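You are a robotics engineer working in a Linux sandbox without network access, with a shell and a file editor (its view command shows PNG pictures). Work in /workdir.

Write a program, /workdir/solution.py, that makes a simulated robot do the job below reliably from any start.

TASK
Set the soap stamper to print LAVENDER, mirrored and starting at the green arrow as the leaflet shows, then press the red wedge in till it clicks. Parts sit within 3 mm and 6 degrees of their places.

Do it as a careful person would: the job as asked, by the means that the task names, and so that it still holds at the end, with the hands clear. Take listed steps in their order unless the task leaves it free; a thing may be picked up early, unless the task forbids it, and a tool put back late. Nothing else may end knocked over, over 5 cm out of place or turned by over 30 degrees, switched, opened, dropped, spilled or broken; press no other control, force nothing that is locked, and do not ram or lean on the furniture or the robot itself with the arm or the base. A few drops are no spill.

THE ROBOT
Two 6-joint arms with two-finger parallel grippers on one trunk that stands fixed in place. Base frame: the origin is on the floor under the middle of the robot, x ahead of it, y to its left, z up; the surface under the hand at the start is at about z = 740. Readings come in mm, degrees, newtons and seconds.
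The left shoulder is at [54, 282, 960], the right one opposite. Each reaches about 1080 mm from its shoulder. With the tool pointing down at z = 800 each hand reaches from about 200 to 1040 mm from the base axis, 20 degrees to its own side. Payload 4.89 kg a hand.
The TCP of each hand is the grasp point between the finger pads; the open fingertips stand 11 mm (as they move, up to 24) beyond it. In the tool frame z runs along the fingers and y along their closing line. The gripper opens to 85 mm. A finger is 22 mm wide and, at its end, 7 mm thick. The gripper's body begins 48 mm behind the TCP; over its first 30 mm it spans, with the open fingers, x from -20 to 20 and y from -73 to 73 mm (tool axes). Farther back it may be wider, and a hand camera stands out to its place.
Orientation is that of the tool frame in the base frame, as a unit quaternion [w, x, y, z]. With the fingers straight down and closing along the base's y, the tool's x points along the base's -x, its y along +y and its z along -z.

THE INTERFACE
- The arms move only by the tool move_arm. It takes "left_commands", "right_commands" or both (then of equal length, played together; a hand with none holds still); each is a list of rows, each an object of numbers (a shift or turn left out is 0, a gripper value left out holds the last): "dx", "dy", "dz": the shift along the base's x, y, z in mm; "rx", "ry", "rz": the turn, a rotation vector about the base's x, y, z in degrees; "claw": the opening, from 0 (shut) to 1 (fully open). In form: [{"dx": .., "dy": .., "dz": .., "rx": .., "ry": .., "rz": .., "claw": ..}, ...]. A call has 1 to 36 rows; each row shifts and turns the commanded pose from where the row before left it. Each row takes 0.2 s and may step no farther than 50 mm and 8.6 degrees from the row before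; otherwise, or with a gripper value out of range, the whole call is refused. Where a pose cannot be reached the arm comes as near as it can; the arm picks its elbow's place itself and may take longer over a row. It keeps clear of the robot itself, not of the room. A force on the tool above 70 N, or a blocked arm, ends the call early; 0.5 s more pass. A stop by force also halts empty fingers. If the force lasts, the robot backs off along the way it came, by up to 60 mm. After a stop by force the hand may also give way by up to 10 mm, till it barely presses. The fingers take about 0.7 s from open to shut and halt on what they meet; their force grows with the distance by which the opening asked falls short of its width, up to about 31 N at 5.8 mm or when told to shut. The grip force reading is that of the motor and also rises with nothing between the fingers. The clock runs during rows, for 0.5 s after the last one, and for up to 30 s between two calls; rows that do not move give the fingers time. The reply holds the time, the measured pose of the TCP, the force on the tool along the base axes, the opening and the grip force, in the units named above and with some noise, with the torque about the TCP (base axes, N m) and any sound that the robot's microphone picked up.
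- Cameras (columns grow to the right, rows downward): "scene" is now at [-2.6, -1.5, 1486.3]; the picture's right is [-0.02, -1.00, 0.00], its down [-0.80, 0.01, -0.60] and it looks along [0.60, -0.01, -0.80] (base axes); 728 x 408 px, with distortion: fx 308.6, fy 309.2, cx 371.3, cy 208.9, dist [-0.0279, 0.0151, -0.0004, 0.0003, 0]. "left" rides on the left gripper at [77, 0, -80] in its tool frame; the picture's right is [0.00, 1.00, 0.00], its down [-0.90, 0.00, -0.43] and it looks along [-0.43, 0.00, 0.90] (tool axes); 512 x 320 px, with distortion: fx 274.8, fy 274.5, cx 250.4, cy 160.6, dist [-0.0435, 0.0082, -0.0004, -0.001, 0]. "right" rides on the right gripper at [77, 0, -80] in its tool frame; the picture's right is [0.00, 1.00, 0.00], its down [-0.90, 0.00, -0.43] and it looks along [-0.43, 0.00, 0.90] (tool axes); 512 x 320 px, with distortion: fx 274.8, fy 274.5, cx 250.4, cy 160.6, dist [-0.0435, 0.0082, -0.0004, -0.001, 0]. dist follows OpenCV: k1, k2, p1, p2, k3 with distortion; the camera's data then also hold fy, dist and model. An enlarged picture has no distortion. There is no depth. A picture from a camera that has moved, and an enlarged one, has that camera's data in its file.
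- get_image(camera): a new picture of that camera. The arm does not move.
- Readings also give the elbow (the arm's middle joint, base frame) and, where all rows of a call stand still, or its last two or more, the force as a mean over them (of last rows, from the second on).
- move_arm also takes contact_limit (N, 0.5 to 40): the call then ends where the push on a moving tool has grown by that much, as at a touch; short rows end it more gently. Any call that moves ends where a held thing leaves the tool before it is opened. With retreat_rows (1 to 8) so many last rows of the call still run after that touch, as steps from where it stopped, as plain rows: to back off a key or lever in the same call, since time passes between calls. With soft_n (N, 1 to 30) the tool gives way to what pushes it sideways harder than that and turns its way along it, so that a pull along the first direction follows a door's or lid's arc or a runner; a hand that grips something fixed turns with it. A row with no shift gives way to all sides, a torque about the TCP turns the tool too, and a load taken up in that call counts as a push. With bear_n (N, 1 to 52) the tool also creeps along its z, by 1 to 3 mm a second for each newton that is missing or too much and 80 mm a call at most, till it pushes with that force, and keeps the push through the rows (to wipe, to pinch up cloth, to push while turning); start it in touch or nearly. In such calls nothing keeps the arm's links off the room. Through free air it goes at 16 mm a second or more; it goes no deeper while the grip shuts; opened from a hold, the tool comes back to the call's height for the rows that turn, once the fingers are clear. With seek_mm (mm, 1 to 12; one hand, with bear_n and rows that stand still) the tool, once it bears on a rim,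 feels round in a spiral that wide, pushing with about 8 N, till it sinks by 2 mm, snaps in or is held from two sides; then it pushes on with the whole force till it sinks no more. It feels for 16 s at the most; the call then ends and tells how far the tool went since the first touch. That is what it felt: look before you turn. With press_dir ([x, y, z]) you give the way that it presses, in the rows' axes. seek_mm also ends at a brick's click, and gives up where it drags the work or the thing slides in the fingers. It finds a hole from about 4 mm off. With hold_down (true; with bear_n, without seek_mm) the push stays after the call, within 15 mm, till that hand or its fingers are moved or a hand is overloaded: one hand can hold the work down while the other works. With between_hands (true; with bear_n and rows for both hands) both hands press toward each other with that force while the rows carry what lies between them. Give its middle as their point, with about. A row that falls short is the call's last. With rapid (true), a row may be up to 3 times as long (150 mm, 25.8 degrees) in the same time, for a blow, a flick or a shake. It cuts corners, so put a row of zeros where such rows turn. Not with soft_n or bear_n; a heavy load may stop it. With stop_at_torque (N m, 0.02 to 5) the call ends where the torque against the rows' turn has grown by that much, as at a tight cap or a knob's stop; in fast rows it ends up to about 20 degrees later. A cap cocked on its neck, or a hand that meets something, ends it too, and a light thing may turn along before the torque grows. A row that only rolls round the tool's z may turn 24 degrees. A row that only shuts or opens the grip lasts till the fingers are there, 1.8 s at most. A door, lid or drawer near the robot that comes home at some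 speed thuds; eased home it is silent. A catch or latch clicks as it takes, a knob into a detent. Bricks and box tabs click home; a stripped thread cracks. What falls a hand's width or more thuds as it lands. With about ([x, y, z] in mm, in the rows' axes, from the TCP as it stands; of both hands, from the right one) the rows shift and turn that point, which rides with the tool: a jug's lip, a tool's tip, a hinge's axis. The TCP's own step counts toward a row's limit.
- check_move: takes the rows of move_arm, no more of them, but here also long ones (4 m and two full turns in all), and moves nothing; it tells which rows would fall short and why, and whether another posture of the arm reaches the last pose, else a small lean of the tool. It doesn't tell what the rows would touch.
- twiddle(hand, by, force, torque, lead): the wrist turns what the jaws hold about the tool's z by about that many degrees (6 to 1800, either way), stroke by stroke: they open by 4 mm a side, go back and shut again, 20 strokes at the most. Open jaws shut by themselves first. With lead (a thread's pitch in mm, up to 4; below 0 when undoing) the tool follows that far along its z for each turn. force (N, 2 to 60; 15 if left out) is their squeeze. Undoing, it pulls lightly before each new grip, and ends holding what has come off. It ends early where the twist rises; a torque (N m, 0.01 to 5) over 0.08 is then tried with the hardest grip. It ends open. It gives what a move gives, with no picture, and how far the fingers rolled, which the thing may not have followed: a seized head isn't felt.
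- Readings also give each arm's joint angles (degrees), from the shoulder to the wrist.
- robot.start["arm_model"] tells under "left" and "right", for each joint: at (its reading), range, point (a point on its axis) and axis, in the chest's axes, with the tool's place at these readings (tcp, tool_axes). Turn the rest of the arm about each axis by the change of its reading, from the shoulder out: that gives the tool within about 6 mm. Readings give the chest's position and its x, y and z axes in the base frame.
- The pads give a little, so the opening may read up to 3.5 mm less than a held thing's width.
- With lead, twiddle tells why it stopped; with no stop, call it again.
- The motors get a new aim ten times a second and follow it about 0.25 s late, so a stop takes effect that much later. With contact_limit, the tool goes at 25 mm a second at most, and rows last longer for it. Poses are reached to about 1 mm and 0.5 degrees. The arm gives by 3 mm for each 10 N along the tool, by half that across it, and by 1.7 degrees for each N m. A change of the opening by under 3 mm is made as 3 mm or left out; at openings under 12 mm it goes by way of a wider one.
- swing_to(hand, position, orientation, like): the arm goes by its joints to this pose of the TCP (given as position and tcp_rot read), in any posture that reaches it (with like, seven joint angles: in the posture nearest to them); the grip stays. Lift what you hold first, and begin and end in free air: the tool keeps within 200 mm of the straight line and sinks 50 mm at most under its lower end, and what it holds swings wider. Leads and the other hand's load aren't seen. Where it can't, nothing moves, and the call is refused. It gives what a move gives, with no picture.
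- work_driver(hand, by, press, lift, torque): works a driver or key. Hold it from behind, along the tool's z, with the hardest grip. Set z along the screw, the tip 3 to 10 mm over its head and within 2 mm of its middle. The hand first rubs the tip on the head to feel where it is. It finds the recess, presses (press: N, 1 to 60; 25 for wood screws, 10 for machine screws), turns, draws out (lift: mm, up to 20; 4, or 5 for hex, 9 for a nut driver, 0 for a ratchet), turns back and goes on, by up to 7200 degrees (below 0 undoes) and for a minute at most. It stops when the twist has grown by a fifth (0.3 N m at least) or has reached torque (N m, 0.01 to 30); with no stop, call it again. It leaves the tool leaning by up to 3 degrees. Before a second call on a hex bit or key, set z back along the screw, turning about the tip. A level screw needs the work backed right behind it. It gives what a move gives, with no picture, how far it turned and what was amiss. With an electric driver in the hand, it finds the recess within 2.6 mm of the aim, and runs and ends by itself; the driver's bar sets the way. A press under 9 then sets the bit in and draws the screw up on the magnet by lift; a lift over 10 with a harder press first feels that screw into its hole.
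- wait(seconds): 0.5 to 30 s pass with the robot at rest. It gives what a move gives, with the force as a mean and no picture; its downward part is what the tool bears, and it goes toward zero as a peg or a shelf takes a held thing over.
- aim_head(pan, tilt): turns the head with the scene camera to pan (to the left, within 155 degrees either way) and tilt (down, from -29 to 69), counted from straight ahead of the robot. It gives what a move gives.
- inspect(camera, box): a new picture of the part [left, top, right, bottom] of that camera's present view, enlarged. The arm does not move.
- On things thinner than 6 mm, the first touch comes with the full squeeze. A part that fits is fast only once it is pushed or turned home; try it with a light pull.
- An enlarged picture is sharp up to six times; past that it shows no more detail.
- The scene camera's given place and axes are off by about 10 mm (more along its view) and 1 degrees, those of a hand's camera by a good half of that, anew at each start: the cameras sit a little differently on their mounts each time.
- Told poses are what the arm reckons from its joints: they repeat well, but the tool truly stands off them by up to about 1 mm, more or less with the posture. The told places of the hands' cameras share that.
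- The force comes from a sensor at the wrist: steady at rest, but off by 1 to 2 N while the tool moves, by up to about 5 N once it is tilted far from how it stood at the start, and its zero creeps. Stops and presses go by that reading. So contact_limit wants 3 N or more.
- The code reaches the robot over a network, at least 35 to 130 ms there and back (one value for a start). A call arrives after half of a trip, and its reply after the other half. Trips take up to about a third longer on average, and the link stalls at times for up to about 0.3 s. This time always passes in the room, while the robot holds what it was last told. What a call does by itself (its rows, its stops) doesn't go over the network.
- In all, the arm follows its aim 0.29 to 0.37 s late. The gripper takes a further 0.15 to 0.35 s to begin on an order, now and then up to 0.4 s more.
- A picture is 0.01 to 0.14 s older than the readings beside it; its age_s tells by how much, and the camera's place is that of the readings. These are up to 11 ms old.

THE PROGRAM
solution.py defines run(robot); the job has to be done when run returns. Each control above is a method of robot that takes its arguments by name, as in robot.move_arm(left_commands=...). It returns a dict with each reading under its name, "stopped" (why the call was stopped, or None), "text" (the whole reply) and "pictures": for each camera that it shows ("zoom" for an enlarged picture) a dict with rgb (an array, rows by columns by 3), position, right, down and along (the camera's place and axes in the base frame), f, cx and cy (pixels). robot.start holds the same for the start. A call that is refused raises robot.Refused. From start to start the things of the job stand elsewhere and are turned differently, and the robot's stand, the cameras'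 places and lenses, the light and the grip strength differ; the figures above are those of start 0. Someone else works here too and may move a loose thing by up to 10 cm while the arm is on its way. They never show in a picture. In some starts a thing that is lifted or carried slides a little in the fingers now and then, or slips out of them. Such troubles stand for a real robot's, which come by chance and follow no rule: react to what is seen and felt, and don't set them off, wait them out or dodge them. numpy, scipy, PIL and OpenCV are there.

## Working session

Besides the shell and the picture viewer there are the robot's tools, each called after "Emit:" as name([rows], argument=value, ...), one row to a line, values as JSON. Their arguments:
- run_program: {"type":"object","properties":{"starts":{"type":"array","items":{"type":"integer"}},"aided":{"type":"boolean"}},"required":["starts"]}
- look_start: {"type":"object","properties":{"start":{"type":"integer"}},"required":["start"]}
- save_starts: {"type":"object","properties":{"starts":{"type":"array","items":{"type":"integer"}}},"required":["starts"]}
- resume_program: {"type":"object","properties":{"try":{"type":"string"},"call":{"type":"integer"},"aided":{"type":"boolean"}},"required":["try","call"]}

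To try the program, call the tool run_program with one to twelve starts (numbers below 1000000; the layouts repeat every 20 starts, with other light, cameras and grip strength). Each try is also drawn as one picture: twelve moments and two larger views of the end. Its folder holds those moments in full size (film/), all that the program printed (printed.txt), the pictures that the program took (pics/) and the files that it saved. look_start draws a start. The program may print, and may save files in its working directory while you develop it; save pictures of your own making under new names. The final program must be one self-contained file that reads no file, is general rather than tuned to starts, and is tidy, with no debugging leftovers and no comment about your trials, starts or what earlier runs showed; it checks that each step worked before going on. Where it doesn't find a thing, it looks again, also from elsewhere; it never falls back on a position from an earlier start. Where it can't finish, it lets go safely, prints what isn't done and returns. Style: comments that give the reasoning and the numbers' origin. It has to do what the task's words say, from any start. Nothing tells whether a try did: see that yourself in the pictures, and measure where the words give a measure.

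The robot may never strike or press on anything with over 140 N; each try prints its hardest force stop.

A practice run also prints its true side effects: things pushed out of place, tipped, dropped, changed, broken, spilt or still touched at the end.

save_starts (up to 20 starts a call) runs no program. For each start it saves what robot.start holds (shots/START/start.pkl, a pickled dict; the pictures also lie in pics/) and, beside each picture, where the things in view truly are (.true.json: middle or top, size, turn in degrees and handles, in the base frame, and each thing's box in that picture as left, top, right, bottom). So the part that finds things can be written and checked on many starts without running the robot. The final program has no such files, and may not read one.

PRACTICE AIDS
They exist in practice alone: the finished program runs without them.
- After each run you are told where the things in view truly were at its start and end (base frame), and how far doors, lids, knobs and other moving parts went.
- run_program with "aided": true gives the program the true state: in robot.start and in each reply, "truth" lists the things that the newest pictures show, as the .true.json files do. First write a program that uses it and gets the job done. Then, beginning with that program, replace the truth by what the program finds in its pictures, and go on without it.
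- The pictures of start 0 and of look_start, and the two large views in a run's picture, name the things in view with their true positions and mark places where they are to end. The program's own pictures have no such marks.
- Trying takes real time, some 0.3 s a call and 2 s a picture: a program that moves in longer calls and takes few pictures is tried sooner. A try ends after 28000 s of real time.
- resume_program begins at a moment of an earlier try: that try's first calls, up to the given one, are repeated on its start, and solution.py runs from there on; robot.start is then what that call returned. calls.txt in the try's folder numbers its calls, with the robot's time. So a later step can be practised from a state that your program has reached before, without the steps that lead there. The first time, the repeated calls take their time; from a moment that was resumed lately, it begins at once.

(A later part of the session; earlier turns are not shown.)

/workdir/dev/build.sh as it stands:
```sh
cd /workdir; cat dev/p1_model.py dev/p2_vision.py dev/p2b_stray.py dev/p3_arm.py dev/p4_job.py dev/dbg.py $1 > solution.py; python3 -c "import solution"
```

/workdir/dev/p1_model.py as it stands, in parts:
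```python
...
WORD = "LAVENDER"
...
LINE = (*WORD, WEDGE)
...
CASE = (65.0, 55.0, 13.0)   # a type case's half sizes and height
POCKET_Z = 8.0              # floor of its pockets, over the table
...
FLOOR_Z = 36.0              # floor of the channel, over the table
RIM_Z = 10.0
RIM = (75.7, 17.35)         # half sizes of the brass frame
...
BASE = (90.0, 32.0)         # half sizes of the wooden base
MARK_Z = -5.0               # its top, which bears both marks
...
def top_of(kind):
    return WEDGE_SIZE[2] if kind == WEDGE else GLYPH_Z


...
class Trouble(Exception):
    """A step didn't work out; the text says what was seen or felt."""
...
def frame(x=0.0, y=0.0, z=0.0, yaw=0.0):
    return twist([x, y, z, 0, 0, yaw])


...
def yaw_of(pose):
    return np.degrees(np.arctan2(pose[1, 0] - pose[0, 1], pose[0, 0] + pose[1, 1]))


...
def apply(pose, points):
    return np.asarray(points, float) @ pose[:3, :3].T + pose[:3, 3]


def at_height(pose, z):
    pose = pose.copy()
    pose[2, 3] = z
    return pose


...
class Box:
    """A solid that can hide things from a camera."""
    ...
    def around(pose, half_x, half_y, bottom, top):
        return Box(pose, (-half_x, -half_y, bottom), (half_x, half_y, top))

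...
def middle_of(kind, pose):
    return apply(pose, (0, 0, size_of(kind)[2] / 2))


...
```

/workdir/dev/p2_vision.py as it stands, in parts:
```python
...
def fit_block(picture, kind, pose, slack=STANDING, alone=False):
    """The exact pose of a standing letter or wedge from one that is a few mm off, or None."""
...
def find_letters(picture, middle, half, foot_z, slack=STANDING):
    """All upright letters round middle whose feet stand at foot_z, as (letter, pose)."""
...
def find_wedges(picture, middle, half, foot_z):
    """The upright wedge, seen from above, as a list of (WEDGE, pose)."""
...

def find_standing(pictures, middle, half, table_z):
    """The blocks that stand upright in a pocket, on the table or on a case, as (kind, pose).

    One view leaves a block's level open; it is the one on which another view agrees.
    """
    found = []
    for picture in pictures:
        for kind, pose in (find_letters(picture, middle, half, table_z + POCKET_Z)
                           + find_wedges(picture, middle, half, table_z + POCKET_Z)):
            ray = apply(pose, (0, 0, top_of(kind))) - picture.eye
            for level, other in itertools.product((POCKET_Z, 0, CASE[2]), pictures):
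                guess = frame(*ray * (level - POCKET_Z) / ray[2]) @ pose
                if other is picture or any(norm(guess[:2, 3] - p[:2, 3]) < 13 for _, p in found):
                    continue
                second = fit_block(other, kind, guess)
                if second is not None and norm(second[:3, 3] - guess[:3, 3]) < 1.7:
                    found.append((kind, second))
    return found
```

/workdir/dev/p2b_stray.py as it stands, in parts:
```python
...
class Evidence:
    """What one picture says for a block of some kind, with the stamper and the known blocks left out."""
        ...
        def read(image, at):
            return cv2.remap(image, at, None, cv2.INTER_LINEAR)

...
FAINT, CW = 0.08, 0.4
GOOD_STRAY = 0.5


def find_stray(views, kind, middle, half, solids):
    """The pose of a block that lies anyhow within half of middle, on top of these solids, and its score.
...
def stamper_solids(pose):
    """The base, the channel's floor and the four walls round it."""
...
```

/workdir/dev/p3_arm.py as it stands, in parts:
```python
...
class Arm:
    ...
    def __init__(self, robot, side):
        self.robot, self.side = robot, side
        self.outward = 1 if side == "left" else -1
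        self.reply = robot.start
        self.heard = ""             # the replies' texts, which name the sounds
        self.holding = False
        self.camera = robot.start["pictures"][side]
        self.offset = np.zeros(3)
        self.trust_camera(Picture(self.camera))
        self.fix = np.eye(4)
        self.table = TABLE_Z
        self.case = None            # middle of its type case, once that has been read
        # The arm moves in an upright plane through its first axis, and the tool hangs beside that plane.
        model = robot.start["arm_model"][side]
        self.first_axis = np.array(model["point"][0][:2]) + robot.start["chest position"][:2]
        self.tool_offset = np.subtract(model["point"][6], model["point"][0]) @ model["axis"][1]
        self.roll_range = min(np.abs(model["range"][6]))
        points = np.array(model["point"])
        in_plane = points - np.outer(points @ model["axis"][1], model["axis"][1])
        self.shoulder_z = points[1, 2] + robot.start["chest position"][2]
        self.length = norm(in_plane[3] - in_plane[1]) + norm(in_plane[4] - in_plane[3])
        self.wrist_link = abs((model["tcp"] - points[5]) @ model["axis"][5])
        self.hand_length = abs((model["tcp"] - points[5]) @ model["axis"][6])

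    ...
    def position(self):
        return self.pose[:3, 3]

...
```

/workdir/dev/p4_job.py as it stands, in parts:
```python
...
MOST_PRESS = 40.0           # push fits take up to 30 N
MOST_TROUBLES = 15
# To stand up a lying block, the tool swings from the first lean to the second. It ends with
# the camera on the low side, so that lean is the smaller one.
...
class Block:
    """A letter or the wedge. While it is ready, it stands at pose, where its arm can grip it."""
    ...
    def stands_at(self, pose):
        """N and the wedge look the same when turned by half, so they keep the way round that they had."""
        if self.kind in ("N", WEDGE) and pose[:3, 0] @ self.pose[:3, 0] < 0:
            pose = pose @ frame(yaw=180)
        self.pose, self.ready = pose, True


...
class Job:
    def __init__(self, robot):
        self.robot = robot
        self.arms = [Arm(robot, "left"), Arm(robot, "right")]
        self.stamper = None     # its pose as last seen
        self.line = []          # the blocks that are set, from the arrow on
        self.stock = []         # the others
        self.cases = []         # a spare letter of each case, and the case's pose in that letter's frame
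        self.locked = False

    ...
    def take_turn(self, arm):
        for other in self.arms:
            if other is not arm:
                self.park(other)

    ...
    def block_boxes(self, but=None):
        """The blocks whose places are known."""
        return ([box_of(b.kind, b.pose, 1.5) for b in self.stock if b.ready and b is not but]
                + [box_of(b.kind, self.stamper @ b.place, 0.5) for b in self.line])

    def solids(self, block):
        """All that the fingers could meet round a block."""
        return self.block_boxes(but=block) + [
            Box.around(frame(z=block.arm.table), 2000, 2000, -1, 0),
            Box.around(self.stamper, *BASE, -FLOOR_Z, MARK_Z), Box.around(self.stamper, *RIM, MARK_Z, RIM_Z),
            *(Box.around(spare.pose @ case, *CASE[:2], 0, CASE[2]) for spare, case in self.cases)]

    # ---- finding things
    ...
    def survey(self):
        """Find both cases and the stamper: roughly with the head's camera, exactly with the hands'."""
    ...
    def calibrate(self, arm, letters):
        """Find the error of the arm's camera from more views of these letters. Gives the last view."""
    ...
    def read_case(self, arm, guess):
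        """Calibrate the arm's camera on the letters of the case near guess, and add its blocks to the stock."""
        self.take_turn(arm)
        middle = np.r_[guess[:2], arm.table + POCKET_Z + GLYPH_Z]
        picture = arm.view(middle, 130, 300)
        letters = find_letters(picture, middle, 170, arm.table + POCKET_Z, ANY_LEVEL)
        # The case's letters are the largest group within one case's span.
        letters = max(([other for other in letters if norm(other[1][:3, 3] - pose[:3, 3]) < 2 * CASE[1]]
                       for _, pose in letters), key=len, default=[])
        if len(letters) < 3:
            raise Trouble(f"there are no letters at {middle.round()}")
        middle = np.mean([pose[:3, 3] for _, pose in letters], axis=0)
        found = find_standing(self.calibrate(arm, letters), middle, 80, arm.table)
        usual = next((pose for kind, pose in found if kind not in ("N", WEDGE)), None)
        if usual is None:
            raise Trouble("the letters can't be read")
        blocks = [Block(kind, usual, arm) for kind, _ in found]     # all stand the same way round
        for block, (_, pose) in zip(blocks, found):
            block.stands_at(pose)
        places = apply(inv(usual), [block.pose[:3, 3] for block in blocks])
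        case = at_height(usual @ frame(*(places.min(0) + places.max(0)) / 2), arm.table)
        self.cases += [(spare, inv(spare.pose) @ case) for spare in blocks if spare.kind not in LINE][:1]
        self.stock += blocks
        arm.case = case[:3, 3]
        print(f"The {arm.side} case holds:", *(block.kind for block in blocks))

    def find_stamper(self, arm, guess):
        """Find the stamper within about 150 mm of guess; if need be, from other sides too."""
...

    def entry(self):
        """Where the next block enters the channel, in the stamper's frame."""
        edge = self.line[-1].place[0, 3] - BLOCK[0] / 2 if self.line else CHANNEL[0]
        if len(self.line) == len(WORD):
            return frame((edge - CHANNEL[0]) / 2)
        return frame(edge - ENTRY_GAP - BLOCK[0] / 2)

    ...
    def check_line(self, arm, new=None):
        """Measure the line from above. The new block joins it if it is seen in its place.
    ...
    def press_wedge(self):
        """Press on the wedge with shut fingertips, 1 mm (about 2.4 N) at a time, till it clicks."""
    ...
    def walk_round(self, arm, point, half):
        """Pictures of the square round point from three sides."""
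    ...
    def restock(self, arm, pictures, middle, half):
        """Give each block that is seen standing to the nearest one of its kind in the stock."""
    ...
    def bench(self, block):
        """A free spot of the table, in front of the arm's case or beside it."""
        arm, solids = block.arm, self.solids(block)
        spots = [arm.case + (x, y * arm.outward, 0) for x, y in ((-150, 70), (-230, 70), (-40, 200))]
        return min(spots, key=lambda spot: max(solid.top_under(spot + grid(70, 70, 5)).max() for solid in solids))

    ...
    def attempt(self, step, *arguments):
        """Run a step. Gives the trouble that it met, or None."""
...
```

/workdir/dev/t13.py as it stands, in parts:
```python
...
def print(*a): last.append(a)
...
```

```bash
cd /workdir && sed -n 300,600p dev/p4_job.py; cat dev/dbg.py dev/h_data.py dev/lib.py dev/t18.py
```

```text
        Blocks at the line's end that two views don't show in their places go back to the stock.
        """
        expected = [(block, block.place) for block in self.line]
        if new is not None:
            expected.append((new, self.entry() @ frame(ENTRY_GAP * (new.kind != WEDGE))))
        yaw = yaw_of(self.stamper)
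        yaw += 180 * round(wrap(arm.easy_yaw(self.stamper[:3, 3]) - yaw) / 180)
        seen = None
        for lean, distance in ((STEEP_LEAN, 200), (0, 240)):
            arm.travel(arm.view_pose(apply(self.stamper, (0, 0, RIM_Z)), yaw, lean, distance), opening=FULL_OPENING)
            picture = self.see_stamper(arm, [box_of(new.kind, self.stamper @ expected[-1][1], 2)] if new else [])
            if picture is None:
                continue
            seen = seen or set()
            for block, place in expected:
                pose = fit_block(picture, block.kind, self.stamper @ place)
                found = None if pose is None else inv(self.stamper) @ pose
                if found is not None and abs(found[0, 3] - place[0, 3]) < 3 and abs(found[1, 3]) < 1.5:
                    block.place = found
                    seen.add(block)
            if len(seen) == len(expected):
                break
        if seen is None:
            raise Trouble("the stamper isn't where it was")
        if new in seen:
            self.stock.remove(new)
            self.line.append(new)
        while self.line and self.line[-1] not in seen:
            block = self.line.pop()
            block.pose = self.stamper @ block.place
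            self.stock.append(block)
        print("   line", *[f'{b.kind} {b.place[0, 3] - slot_x(i):.2f} {b.place[1, 3]:.2f} {yaw_of(b.place):.1f} |' for i, b in enumerate(self.line)])

    def set_block(self, block):
        arm = block.arm
        self.take_turn(arm)
        places = (block.pose, self.stamper)
        flipped = max((False, True), key=lambda way: min(arm.roll_left(grip_pose(pose, way)) for pose in places))
        print(block.kind, "flipped", flipped)
        block.ready, arm.heard = False, ""
        self.insert(block, self.bring(block, self.pick(block, flipped), flipped))
        self.check_line(arm, block)
        if block not in self.line:
            raise Trouble(f"{block.kind} isn't in its place")

    def press_wedge(self):
        """Press on the wedge with shut fingertips, 1 mm (about 2.4 N) at a time, till it clicks."""
        wedge = self.line[-1]
        arm = wedge.arm
        self.take_turn(arm)
        flipped = max((False, True), key=lambda way: arm.roll_left(grip_pose(self.stamper, way)))

        def on_top():
            """Off centre, like the grip, to stay clear of the last letter, which stands higher."""
            return self.stamper @ frame(wedge.place[0, 3]) @ tool((-GRIP_SHIFT, 0, WEDGE_SIZE[2] + TIP), 180 * flipped)

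        arm.travel(frame(z=35) @ on_top(), opening=FULL_OPENING)
        if not self.see_stamper(arm):
            self.find_stamper(arm, self.stamper[:3, 3])
            arm.travel(frame(z=35) @ on_top())
        arm.set_opening(0)
        arm.go(frame(z=12) @ on_top(), step=5, limit=TOUCH)
        idle = arm.force[2]
        touched = arm.shift((0, 0, -17), 1, TOUCH) and abs(arm.position[2] - on_top()[2, 3]) < 8
        for _ in range(24):
            if not touched or "snap" in arm.heard or "click" in arm.heard or arm.force[2] - idle > MOST_PRESS:
                break
            arm.play([row((0, 0, -1)), row(), row()])       # rows at rest give a steady force
        self.locked = "snap" in arm.heard or "click" in arm.heard
        arm.shift((0, 0, 30))
        if not self.locked:
            raise Trouble("the wedge didn't click")

    # ---- getting back a block that fell or was moved

    def walk_round(self, arm, point, half):
        """Pictures of the square round point from three sides."""
        centre = np.r_[min(point[0], arm.case[0] + 40), point[1:]]      # no nearer to the leaflet than the case
        pictures = []
        for turn in (120, 0, -120):
            arm.travel(arm.view_pose(centre, arm.easy_yaw(centre) + turn, 0, 300), opening=FULL_OPENING)
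            pictures.append(arm.look(square(point, half)))
        return pictures

    def restock(self, arm, pictures, middle, half):
        """Give each block that is seen standing to the nearest one of its kind in the stock."""
        found = [(kind, pose) for kind, pose in find_standing(pictures, middle, half, arm.table)
                 if abs(apply(inv(self.stamper), pose[:3, 3])[:2] / BASE).max() > 1]
        pairs = [(norm(pose[:3, 3] - block.pose[:3, 3]), i, block)
                 for i, (kind, pose) in enumerate(found) for block in self.stock if block.kind == kind]
        taken = set()
        for _, i, block in sorted(pairs, key=lambda pair: pair[:2]):
            if not taken & {i, block}:
                taken |= {i, block}
                block.stands_at(found[i][1])
        print("   restock", *[k for k, _ in found])

    def search(self, block):
        """Find a block, however it lies: round its last place, or else along the way that it was carried."""
        arm, kind = block.arm, block.kind
        for place in (block.middle, arm.case, self.stamper[:3, 3], self.bench(block)):
            middle, half = np.r_[place[:2], arm.table + CASE[2]], 140
            for _ in ("wide", "close"):
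                pictures = self.walk_round(arm, middle, half)
                self.restock(arm, pictures, middle, half)
                if block.ready:
                    return
                pose, score = find_stray(pictures, kind, middle, half, arm.table, self.block_boxes(), self.stamper)
                print("   stray", middle_of(kind, pose).round(1), pose[:3, 2].round(2), round(score, 2))
                if score < GOOD_STRAY:
                    break
                middle, half = middle_of(kind, pose), 25
            else:
                block.pose = pose
                return
        raise Trouble(f"{kind} isn't to be found")

    def bench(self, block):
        """A free spot of the table, in front of the arm's case or beside it."""
        arm, solids = block.arm, self.solids(block)
        spots = [arm.case + (x, y * arm.outward, 0) for x, y in ((-150, 70), (-230, 70), (-40, 200))]
        return min(spots, key=lambda spot: max(solid.top_under(spot + grid(70, 70, 5)).max() for solid in solids))

    def lower(self, block):
        """Set the held block down on the table under the hand."""
        arm = block.arm
        tips = apply(arm.pose, (0, 0, TIP))
        if (arm.shift((0, 0, min(0, arm.table + 30 - tips[2])), 3, TOUCH)
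                or not arm.shift((0, 0, -32), 1, TOUCH)):
            raise Trouble("there is no bare table under the hand")
        block.pose = frame(*tips[:2], arm.table, yaw_of(block.pose))
        arm.set_opening(arm.width + 20)
        arm.shift(-35 * arm.pose[:3, 2])

    def put_on_bench(self, block, turn=0.0):
        """Set the held block down on the free spot, turned by that much."""
        arm = block.arm
        goal = tool((*self.bench(block)[:2], arm.safe_z), arm.split(arm.pose)[5] + turn)
        while arm.roll_left(goal) < 8:
            goal = goal @ frame(yaw=5)
        arm.travel(goal)
        self.lower(block)

    def plan_grip(self, block):
        """The upright grip that gets deepest on a block that lies anyhow: tool pose and opening."""
        arm, size, middle = block.arm, size_of(block.kind), block.middle
        solids = self.solids(block)
        top = middle[2] + (abs(block.pose[2, :3]) * size / 2).max()
        plans = []
        for axis, air, aside in itertools.product(range(3), (8, 4), (0, 4, -4, 8, -8, 12, -12)):
            x, y, slope = block.pose[:3, axis]
            if abs(slope) > 0.75:
                continue
            width = abs(np.array([x, y, 0]) @ block.pose[:3, :3]) @ size / np.hypot(x, y)
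            yaw = np.degrees(np.arctan2(-x, y))
            grip = tool(middle, yaw + 180 * round(wrap(arm.easy_yaw(middle) - yaw) / 180)) @ frame(aside)
            tips = max(middle[2] - 6, lowest_tips(grip, width, width + 2 * air, solids))
            # Depth counts most; then square faces, the middle of the block and air beside it.
            worth = min(top - tips, 11) - 12 * abs(slope) - 0.3 * abs(aside) + 0.3 * air
            plans.append((worth, at_height(grip, tips + TIP), width + 2 * air))
        print("   plan", round(max(p[0] for p in plans), 1))
        return max(plans, key=lambda plan: plan[0])[1:]

    def rising_side(self, block):
        """The level direction on a lying block that a quarter turn has to bring uppermost."""
        axes = block.pose[:3, :3].T
        if abs(axes[2, 2]) < 0.7:
            side = axes[2]
        else:       # on its head it needs two turns, and any side will do
            side = min((*axes[:2], *-axes[:2]), key=lambda axis: axis[1] * block.arm.outward)
        return side * (1, 1, 0) / norm(side[:2])

    def move_to_bench(self, block):
        """Take a block as it lies and lay it on the free spot, with its face toward the table's middle."""
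        arm = block.arm
        grip, opening = self.plan_grip(block)
        arm.travel(frame(z=22) @ grip, opening=opening)
        if arm.shift((0, 0, grip[2, 3] - arm.position[2]), 1.5, TOUCH):
            arm.shift((0, 0, 1.5))
        arm.grip(WEDGE_SIZE[0], GLYPH_Z + 4)
        arm.shift((0, 0, 12), 3)
        x, y, _ = self.rising_side(block)
        upright = block.pose[2, 2] > 0.7
        self.put_on_bench(block, 0 if upright else -90 * arm.outward - np.degrees(np.arctan2(y, x)))

    def turn_up(self, block):
        """Give a block that lies flat on the free spot a quarter turn about the fingers' closing line."""
        arm, size, side = block.arm, size_of(block.kind), self.rising_side(block)
        length, width = (abs(way @ block.pose[:3, :3]) @ size for way in (side, np.cross(side, (0, 0, 1))))
        # At either lean, the fingertips' lower corner has to stay 2.5 mm over the table.
        first, second = (FINGER[0] * abs(np.sin(np.radians(lean))) + 2.5 for lean in TURN_LEANS)
        tips = block.middle + max(0, second - length / 2) * side
        tips[2] = max(tips[2], arm.table + first)
        yaw = np.degrees(np.arctan2(side[1], side[0]))
        grip, turned = (tool(tips, yaw, lean) @ frame(z=-TIP) for lean in TURN_LEANS)
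        arm.travel(grip @ frame(z=-35), opening=width + 20)
        if arm.shift(grip[:3, 3] - arm.position, 2, TOUCH):
            raise Trouble(f"the fingers met something on their way to {block.kind}")
        arm.grip(width - 1, width + 1)
        arm.shift((0, 0, 35), 5)
        arm.go(frame(z=35) @ turned)
        self.lower(block)

    def recover(self, block):
        """Get a block that isn't ready to stand where it can be gripped, unless it is in the line after all."""
        arm = block.arm
        self.take_turn(arm)
        if arm.holding:
            self.put_on_bench(block)
        self.find_stamper(arm, self.stamper[:3, 3])
        self.check_line(arm, block if block.kind == LINE[len(self.line)] else None)
        if block in self.line:
            return
        for _ in range(6):          # at worst it is moved, turned, turned again and seen standing
            self.search(block)
            if block.ready:
                tips = lowest_tips(grip_pose(block.pose, False), BLOCK[1], GRIP_OPENING, self.solids(block))
                if tips <= block.pose[2, 3] + GRIP_Z:
                    return
                block.ready = False
            flat = abs(block.pose[2, :3]).max() > 0.95 and block.pose[2, 2] < 0.7
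            if (flat and norm((block.middle - self.bench(block))[:2]) < 40
                    and self.rising_side(block)[1] * arm.outward < -0.8):
                self.turn_up(block)
            else:
                self.move_to_bench(block)
        raise Trouble(f"{block.kind} won't stand")

    # ---- the whole

    def attempt(self, step, *arguments):
        """Run a step. Gives the trouble that it met, or None."""
        try:
            step(*arguments)
        except Trouble as trouble:
            print("Trouble:", trouble)
            return trouble
        return None

    def advance(self):
        """Do what is next: get back a lost block, set the next one, or lock the line."""
        block = next((block for block in self.stock if not block.ready), None)
        if block is None and len(self.line) == len(LINE):
            return self.press_wedge()
        if block is None:
            block = next(block for block in self.stock if block.kind == LINE[len(self.line)])
        try:
            (self.set_block if block.ready else self.recover)(block)
        except Dropped:
            block.pose = frame(*block.arm.position[:2], block.arm.table, yaw_of(block.pose))
            raise

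    def run(self):
        self.survey()
        troubles = 0
        while not self.locked:
            troubles += self.attempt(self.advance) is not None
            if troubles > MOST_TROUBLES:
                raise Trouble("too much went wrong")
        self.check_line(self.line[-1].arm)
        for arm in self.arms:
            self.park(arm)
        print("Done")


def run(robot):
    try:
        Job(robot).run()
    except Trouble as trouble:
        print("Not done:", trouble)


def debug(arm, rows, options):
    r = arm.reply; s = arm.side
    tot = [round(sum(x.get(k, 0) for x in rows), 1) for k in ("dx", "dy", "dz", "rz")]
    known = ("left_", "right_", "chest", "head", "time", "left joints", "right joints", "stopped in")
    extra = [l for l in r["text"].split("\n") if not l.startswith(known)]
    print(f"      [{r['time']}] {s[0]} {len(rows)} {tot} {options or ''} -> {r[s+'_position']} F{r[s+'_force']} w{r[s+'_width']} g{r[s+'_grip_force']} {(r['stopped'] or '')[:110]} {extra or ''}")


import builtins


def print(*args):
    with open("log.txt", "a") as log:
        builtins.print(*args, file=log)
    if str(args[0]).startswith(("Not done", "Done", "Trouble")):
        builtins.print(*args)


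def run(robot):
    """Practice only: let blocks fall, and photograph them."""
    job = Job(robot)
    job.survey()
    rng = np.random.default_rng(int(robot.start["left_position"][0] * 10))
    for kind in "LA":
        job.set_block(next(b for b in job.stock if b.kind == kind))
    plan = [("V", "line"), ("E", "lift"), (WEDGE, "table"), ("D", "table"), ("N", "case"), ("R", "rim")]
    for kind, where in plan:
        block = next(b for b in job.stock if b.kind == kind)
        arm = block.arm
        job.take_turn(arm)
        try:
            flipped = max((False, True), key=lambda way: min(arm.roll_left(grip_pose(p, way)) for p in (block.pose, job.stamper)))
            print(kind, "flipped", flipped)
            block.ready = False
            held = job.pick(block, flipped)
            if where == "line":
                arm.go(job.stamper @ frame(rng.uniform(20, 45), rng.normal() * 3, 36) @ inv(held))
            elif where == "rim":
                arm.go(job.stamper @ frame(rng.uniform(-60, -20), rng.normal() * 8, 36, rng.uniform(-30, 30)) @ inv(held))
            elif where == "table":
                arm.go(tool(np.r_[arm.case[:2] + (-110, rng.uniform(-60, 60)), arm.safe_z], rng.uniform(-80, 80), rng.uniform(15, 40)))
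            elif where == "case":
                arm.go(tool(np.r_[arm.case[:2] + rng.uniform(-45, 45, 2), arm.safe_z], rng.uniform(-80, 80), rng.uniform(0, 20)))
            else:
                arm.go(arm.pose @ frame(*rng.normal(size=2) * 3) @ pitch(rng.normal() * 6))
            arm.set_opening(45)
        except Trouble as t:
            print("Trouble", t)
        middle = np.r_[arm.position[:2], arm.table + 13]
        job.walk_round(arm, middle, 140)
        truth = robot.get_image(camera=arm.side)["truth"]
        names = [t for t in truth if t["name"].startswith("red wedge" if kind == WEDGE else f"letter {kind.lower()} ")]
        if not names:
            print("DATA none", kind)
            continue
        t = min(names, key=lambda t: norm(np.array(t["centre"]) - middle) if kind != "E" else norm(np.array(t["centre"]) - block.middle))
        print("DATA", repr(dict(kind=kind, where=where, middle=middle.tolist(), truth=t, all=truth)))
        job.walk_round(arm, np.array(t["centre"]), 25)
import json, glob
from PIL import Image
exec(open('/workdir/dev/p1_model.py').read()+open('/workdir/dev/p2_vision.py').read()+open('/workdir/dev/p2b_stray.py').read()+open('/workdir/dev/p3_arm.py').read())
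np.set_printoptions(precision=2, suppress=True, linewidth=200)
def load(run, n, fix=np.eye(4)):
    p = glob.glob(f'/workdir/runs/{run:03d}_*/pics/{n:03d}_*.png')[0]
    d = json.load(open(p[:-4]+'.json')); d['rgb'] = np.array(Image.open(p).convert('RGB'))
    return Picture(d, fix)
def draw(pic, groups, pose, name, k=2):
    im = cv2.resize(pic.rgb.clip(0,255).astype(np.uint8), None, fx=k, fy=k, interpolation=cv2.INTER_CUBIC)
    for g in groups:
        for u in pic.project(apply(pose, g.points)):
            cv2.circle(im, tuple(int(round(v)) for v in (u+0.5)*k-0.5), 1, (0,255,255), -1)
    if name: Image.fromarray(im).save(name)
    return im
import pickle
import re, time
def pics(run,k):
    """all hand pictures of a run with their calibrated poses"""
    d=f'/workdir/runs/{run:03d}_start{k}'
    log=open(d+'/log.txt').read()
    fix={}
    for m in re.finditer(r'(left|right) camera.*px \[(.*?)\] \[(.*?)\] ([\d.]+)',log):
        fix[m[1][0]]=(twist([*map(float,m[2].split()),*map(float,m[3].split())]),float(m[4])-34.4)
    moves=[]; kind=flipped=st=None; line=[]
    for l in log.split('\n'):
        m=re.match(r'(\w+) flipped (\w+)',l)
        if m: kind,flipped=m[1],m[2]=='True'
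        m=re.match(r'stamper at \[(.*?)\] turned by (\S+)',l)
        if m: st=frame(*map(float,m[1].split()),float(m[2]))
        m=re.match(r' +stamper moved \[(.*?)\] (\S+)',l)
        if m: st=st@frame(*map(float,m[1].split()),float(m[2]))
        if l.startswith('   line '): line=[(q.split()[0],frame(slot_x(i)+float(q.split()[1]))) for i,q in enumerate(l[8:].split('|')[:-1])]
        m=re.search(r'\] ([lr]) \d+ .*?-> .*? w([\d.]+)',l)
        if m: moves.append((m[1],m[2],kind,flipped,st,line))
    calls=[l.split()[-1] for l in open(d+'/calls.txt') if l.strip() and l.split()[0].isdigit()]
    files=sorted(p for p in glob.glob(d+'/pics/*.json') if not p.split('/')[-1].startswith('000'))
    out={}; i=j=0
    for c in calls:
        if c=='move_arm': side,w,kind,flipped,st,line=moves[i]; i+=1
        elif c in('inspect','get_image'):
            f=files[j]; j+=1
            dd=json.load(open(f)); dd['rgb']=np.array(Image.open(f[:-5]+'.png').convert('RGB'))
            fx,tb=fix.get(side,(np.eye(4),740))
            p=Picture(dd,fx); p.tool=p.told@inv(MOUNT); p.side=side; p.width=float(w); p.table=tb; p.kind=kind; p.flipped=flipped; p.stamper=st; p.line=line
            g=p.width/2
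            p.blinds=[Box(p.tool, (-13, g - 1, -60), (13, g + 14, TIP + 2)),Box(p.tool, (-13, -g - 14, -60), (13, -g + 1, TIP + 2)),Box(p.tool, (-22, g, -60), (22, 75, -8)), Box(p.tool, (-22, -75, -60), (22, -g, -8))]
            out[int(f.split('/')[-1][:3])]=p
    return out

def draw_stray(p,kind,pose,size=256,r=30):
    sh=Shape(kind); c=pose@sh.middle
    way=apply(inv(c),p.eye); fr=((sh.sides@way)>0).sum(-1)
    u0=p.project(c[:3,3]); rr=r*p.focal[0]/norm(p.eye-c[:3,3]); k=size/2/rr
    im=cv2.warpAffine(p.rgb,np.array([[k,0,size/2-k*u0[0]],[0,k,size/2-k*u0[1]]]),(size,size),flags=cv2.INTER_CUBIC).clip(0,255).astype(np.uint8)
    for q,f in zip(sh.points,fr):
        if f: cv2.circle(im,tuple(int(v) for v in (p.project(apply(c,q))-u0)*k+size/2),1,(255,0,255) if q[2]>size_of(kind)[2]/2-0.01 else (0,255,255),-1)
    return im
def samples():
    out=pickle.load(open('/workdir/dev/samples.pkl','rb'))
    for dd in out:
        for w in('wide','close'):
            ps=[]
            for q in dd[w]:
                p=Picture.__new__(Picture); p.__dict__.update(q); p.rgb=p.rgb.astype(np.float32); p.blinds=[Box(**b) for b in q['blinds']]; ps.append(p)
            dd[w]=ps
    return out
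exec(open('dev/lib.py').read())
import sys
from multiprocessing import Pool
for a in sys.argv[1:]: exec(a)
S=samples()
def scene(d):
    p=d['wide'][0]; t=d['truth']; st=p.stamper
    blocks=[box_of(k,st@q,0.5) for k,q in p.line]; sol=[Box.around(frame(z=p.table),2000,2000,-1,0),*stamper_solids(st)]
    off=np.array(st[:3,3])-np.array([x for x in d['all'] if 'stamper b' in x['name']][0]['centre']) if any('stamper b' in x['name'] for x in d['all']) else np.zeros(3)
    off[2]=p.table-740
    for x in d['all']:
        c=np.array(x['centre'])+off
        if 'case' in x['name']: sol.append(Box.around(frame(*c[:2],p.table,x['yaw']),*CASE[:2],0,13))
        if x['name'].startswith(('letter','red')) and x!=t and x['name'][7] not in 'la':
            if x['tilt']==0: blocks.append(box_of('E',frame(*c[:2],x['foot_top_z'][0]+off[2],x['yaw']),2))
            else: blocks.append(Box.around(frame(*c),15,15,-10,13))
    return st,blocks,sol+blocks,np.array(t['centre'])+off
def job(i):
    d=S[i]; st,blocks,sol,c=scene(d); kind=d['kind']; s=f"{d['name']:15} tilt {d['truth']['tilt']:3}"; t0=time.time()
    for w,mid,half in(('wide',d['middle'],140),('close',c+(3,-3,0),25)):
        V=[Evidence(p,kind,st,blocks) for p in d[w]]
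        pose,sc=find_stray(V,kind,mid,half,sol)
        e=apply(pose,(0,0,11.5 if kind==WEDGE else 13.2))-c
        s+=f" | {sc:.2f} err {norm(e):5.1f} tilt {np.degrees(np.arccos(pose[2,2])):3.0f}"
        if w=='wide':
            b=[Box.around(frame(*c),16,16,-13,16)]
            s+=' none %.2f'%find_stray([Evidence(p,kind,st,blocks+b) for p in d[w]],kind,mid,half,sol)[1]
    return s+f' {time.time()-t0:.0f}s',np.hstack([draw_stray(p,kind,pose,200,24) for p in d['close']])
with Pool(2) as pool: R=pool.map(job,range(len(S)))
for r in R: print(r[0])
ims=[r[1] for r in R]
while len(ims)%6: ims.append(ims[0]*0)
cols=[np.vstack(ims[i:i+6]) for i in range(0,len(ims),6)]
Image.fromarray(np.hstack(cols[:2])).save('/tmp/s.png')
if len(cols)>2: Image.fromarray(np.hstack(cols[2:4])).save('/tmp/s2.png')
```

```bash
cd /workdir && cp -r dev /tmp/dev_backup_$(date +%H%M) && python3 - <<'EOF'
import re
p='dev/p4_job.py'; s=open(p).read()
def rep(a,b):
    global s
    assert s.count(a)==1,(s.count(a),a)
    s=s.replace(a,b)
rep("MOST_TROUBLES = 15\n","MOST_STEPS = 40             # the job has 10 steps; the rest is for what goes wrong\n")
rep('''        return self.block_boxes(but=block) + [
            Box.around(frame(z=block.arm.table), 2000, 2000, -1, 0),
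            Box.around(self.stamper, *BASE, -FLOOR_Z, MARK_Z), Box.around(self.stamper, *RIM, MARK_Z, RIM_Z),
            *(Box.around(spare.pose @ case, *CASE[:2], 0, CASE[2]) for spare, case in self.cases)]
''','''        return [Box.around(frame(z=block.arm.table), 2000, 2000, -1, 0), *stamper_solids(self.stamper),
                *(Box.around(arm.case, *CASE[:2], 0, CASE[2]) for arm in self.arms), *self.block_boxes(but=block)]
''')
rep("        self.cases = []         # a spare letter of each case, and the case's pose in that letter's frame\n","")
rep('''        case = at_height(usual @ frame(*(places.min(0) + places.max(0)) / 2), arm.table)
        self.cases += [(spare, inv(spare.pose) @ case) for spare in blocks if spare.kind not in LINE][:1]
        self.stock += blocks
        arm.case = case[:3, 3]
''','''        arm.case = at_height(usual @ frame(*(places.min(0) + places.max(0)) / 2), arm.table)
        self.stock += blocks
''')
rep("min(point[0], arm.case[0] + 40)","min(point[0], arm.case[0, 3] + 40)")
rep("spots = [arm.case + (x, y * arm.outward, 0)","spots = [arm.case[:3, 3] + (x, y * arm.outward, 0)")
a=s.index("    def restock("); b=s.index("    def bench(")
s=s[:a]+'''    def restock(self, arm, pictures, middle, half):
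        """Give each block that is seen standing to the nearest one of its kind in the stock."""
        found = (find_standing(pictures, middle, half, arm.table + np.array([POCKET_Z, 0, CASE[2]]))
                 + find_standing(pictures, self.stamper[:3, 3], RIM[0], [self.stamper[2, 3]]))
        found = [(kind, pose) for kind, pose in found
                 if all(norm((pose - self.stamper @ block.place)[:2, 3]) > 8 for block in self.line)]
        pairs = [(norm(pose[:3, 3] - block.pose[:3, 3]), i, block)
                 for i, (kind, pose) in enumerate(found) for block in self.stock if block.kind == kind]
        taken = set()
        for _, i, block in sorted(pairs, key=lambda pair: pair[:2]):
            if not taken & {i, block}:
                taken |= {i, block}
                before = block.pose
                block.stands_at(found[i][1])
                if block.kind not in LINE:      # the spare letter stays in its pocket, so it moves with its case
                    block.arm.case = block.pose @ inv(before) @ block.arm.case
        self.stock += [Block(kind, pose, arm) for i, (kind, pose) in enumerate(found) if i not in taken]
        print("   restock", *[k for k, _ in found])

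    def search(self, block):
        """Find a block, however it lies: round its last place, or else along the way that it was carried."""
        arm, kind = block.arm, block.kind
        for place in (block.middle, arm.case[:3, 3], self.stamper[:3, 3], self.bench(block)):
            middle, half = np.r_[place[:2], arm.table + CASE[2]], 140
            for least in LIKELY_STRAY, SURE_STRAY:
                pictures = self.walk_round(arm, middle, half)
                self.restock(arm, pictures, middle, half)
                if block.ready:
                    return
                views = [Evidence(picture, kind, self.stamper, self.block_boxes()) for picture in pictures]
                pose, score = find_stray(views, kind, middle, half, self.solids(block))
                print("   stray", middle_of(kind, pose).round(1), pose[:3, 2].round(2), round(score, 2))
                if score < least:
                    break
                middle, half = middle_of(kind, pose), 25        # the second round is a close look
            else:
                block.pose = pose
                return
        raise Trouble(f"{kind} isn't to be found")

'''+s[b:]
rep("found = find_standing(self.calibrate(arm, letters), middle, 80, arm.table)",
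    "pictures = self.calibrate(arm, letters)\n        found = find_standing(pictures, middle, 80, [arm.table + POCKET_Z])")
rep("self.check_line(arm, block if block.kind == LINE[len(self.line)] else None)","self.check_line(arm, block if block.kind == self.next_kind() else None)")
rep('''    def entry(self):''','''    def next_kind(self):
        return LINE[len(self.line)] if len(self.line) < len(LINE) else None

    def entry(self):''')
a=s.index("    def advance(")
s=s[:a]+'''    def take_stock(self):
        """Look over both cases for blocks that haven't been seen yet."""
        for arm in self.arms:
            self.take_turn(arm)
            middle = arm.case[:3, 3]
            self.restock(arm, self.walk_round(arm, middle, 140), middle, 140)

    def advance(self):
        """Do what is next: get back a lost block, set the next one, or lock the line."""
        lost = [block for block in self.stock if not block.ready]
        fitting = [block for block in self.stock if block.kind == self.next_kind()]
        if lost or fitting:
            block = (lost or fitting)[0]
            try:
                (self.recover if lost else self.set_block)(block)
            except Dropped:
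                block.pose = frame(*block.arm.position[:2], block.arm.table, yaw_of(block.pose))
                raise
        elif self.next_kind():
            self.take_stock()
        else:
            self.press_wedge()

    def work(self):
        self.survey()
        for _ in range(MOST_STEPS):
            if not self.locked:
                self.attempt(self.advance)
        if self.locked:
            self.find_stamper(self.line[-1].arm, self.stamper[:3, 3])
            self.check_line(self.line[-1].arm)

    def run(self):
        self.attempt(self.work)
        for block in self.stock:
            if block.arm.holding and not block.ready:
                self.attempt(self.put_on_bench, block)
        for arm in self.arms:
            self.attempt(self.park, arm)
        unset = [kind for kind in LINE[len(self.line):]]
        if unset:
            print("Not done: these aren't in their places:", *unset)
        elif not self.locked:
            print("Not done: the wedge isn't pressed home")
        else:
            print(f"Done: the line reads {WORD}, and the wedge has clicked")


def run(robot):
    Job(robot).run()
'''
open(p,'w').write(s)

p='dev/p2_vision.py'; s=open(p).read()
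a=s.index("def find_standing(")
s=s[:a]+'''def find_standing(pictures, middle, half, levels):
    """The blocks that stand upright with their feet at one of these nearby heights, as (kind, pose).

    One view leaves a block's level open; it is the one on which another view agrees.
    """
    found = []
    for picture in pictures:
        for kind, pose in (find_letters(picture, middle, half, levels[0])
                           + find_wedges(picture, middle, half, levels[0])):
            ray = apply(pose, (0, 0, top_of(kind))) - picture.eye
            for level, other in itertools.product(levels, pictures):
                guess = frame(*ray * (level - levels[0]) / ray[2]) @ pose
                if other is picture or any(norm(guess[:2, 3] - p[:2, 3]) < 13 for _, p in found):
                    continue
                second = fit_block(other, kind, guess)
                if second is not None and norm(second[:3, 3] - guess[:3, 3]) < 1.7:
                    found.append((kind, second))
    return found

'''
open(p,'w').write(s)
p='dev/p2b_stray.py'; s=open(p).read()
rep("GOOD_STRAY = 0.5\n","LIKELY_STRAY, SURE_STRAY = 0.3, 0.42\n")
open(p,'w').write(s)
p='dev/p3_arm.py'; s=open(p).read()
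rep("# middle of its type case, once that has been read","# the pose of its type case, once that has been read")
open(p,'w').write(s)
EOF
grep -n "\.case" dev/p*.py; sh dev/build.sh; ls runs | tail -5
```

```text
dev/p3_arm.py:33:        self.case = None            # the pose of its type case, once that has been read
dev/p4_job.py:84:                *(Box.around(arm.case, *CASE[:2], 0, CASE[2]) for arm in self.arms), *self.block_boxes(but=block)]
dev/p4_job.py:108:                        if arm.case is None:
dev/p4_job.py:110:                if all(arm.case is not None for arm in self.arms):
dev/p4_job.py:168:        arm.case = at_height(usual @ frame(*(places.min(0) + places.max(0)) / 2), arm.table)
dev/p4_job.py:376:        centre = np.r_[min(point[0], arm.case[0, 3] + 40), point[1:]]      # no nearer to the leaflet than the case
dev/p4_job.py:398:                    block.arm.case = block.pose @ inv(before) @ block.arm.case
dev/p4_job.py:405:        for place in (block.middle, arm.case[:3, 3], self.stamper[:3, 3], self.bench(block)):
dev/p4_job.py:426:        spots = [arm.case[:3, 3] + (x, y * arm.outward, 0) for x, y in ((-150, 70), (-230, 70), (-40, 200))]
dev/p4_job.py:549:            middle = arm.case[:3, 3]
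014_start9
015_start11
015_start12
015_start13
015_start14
```

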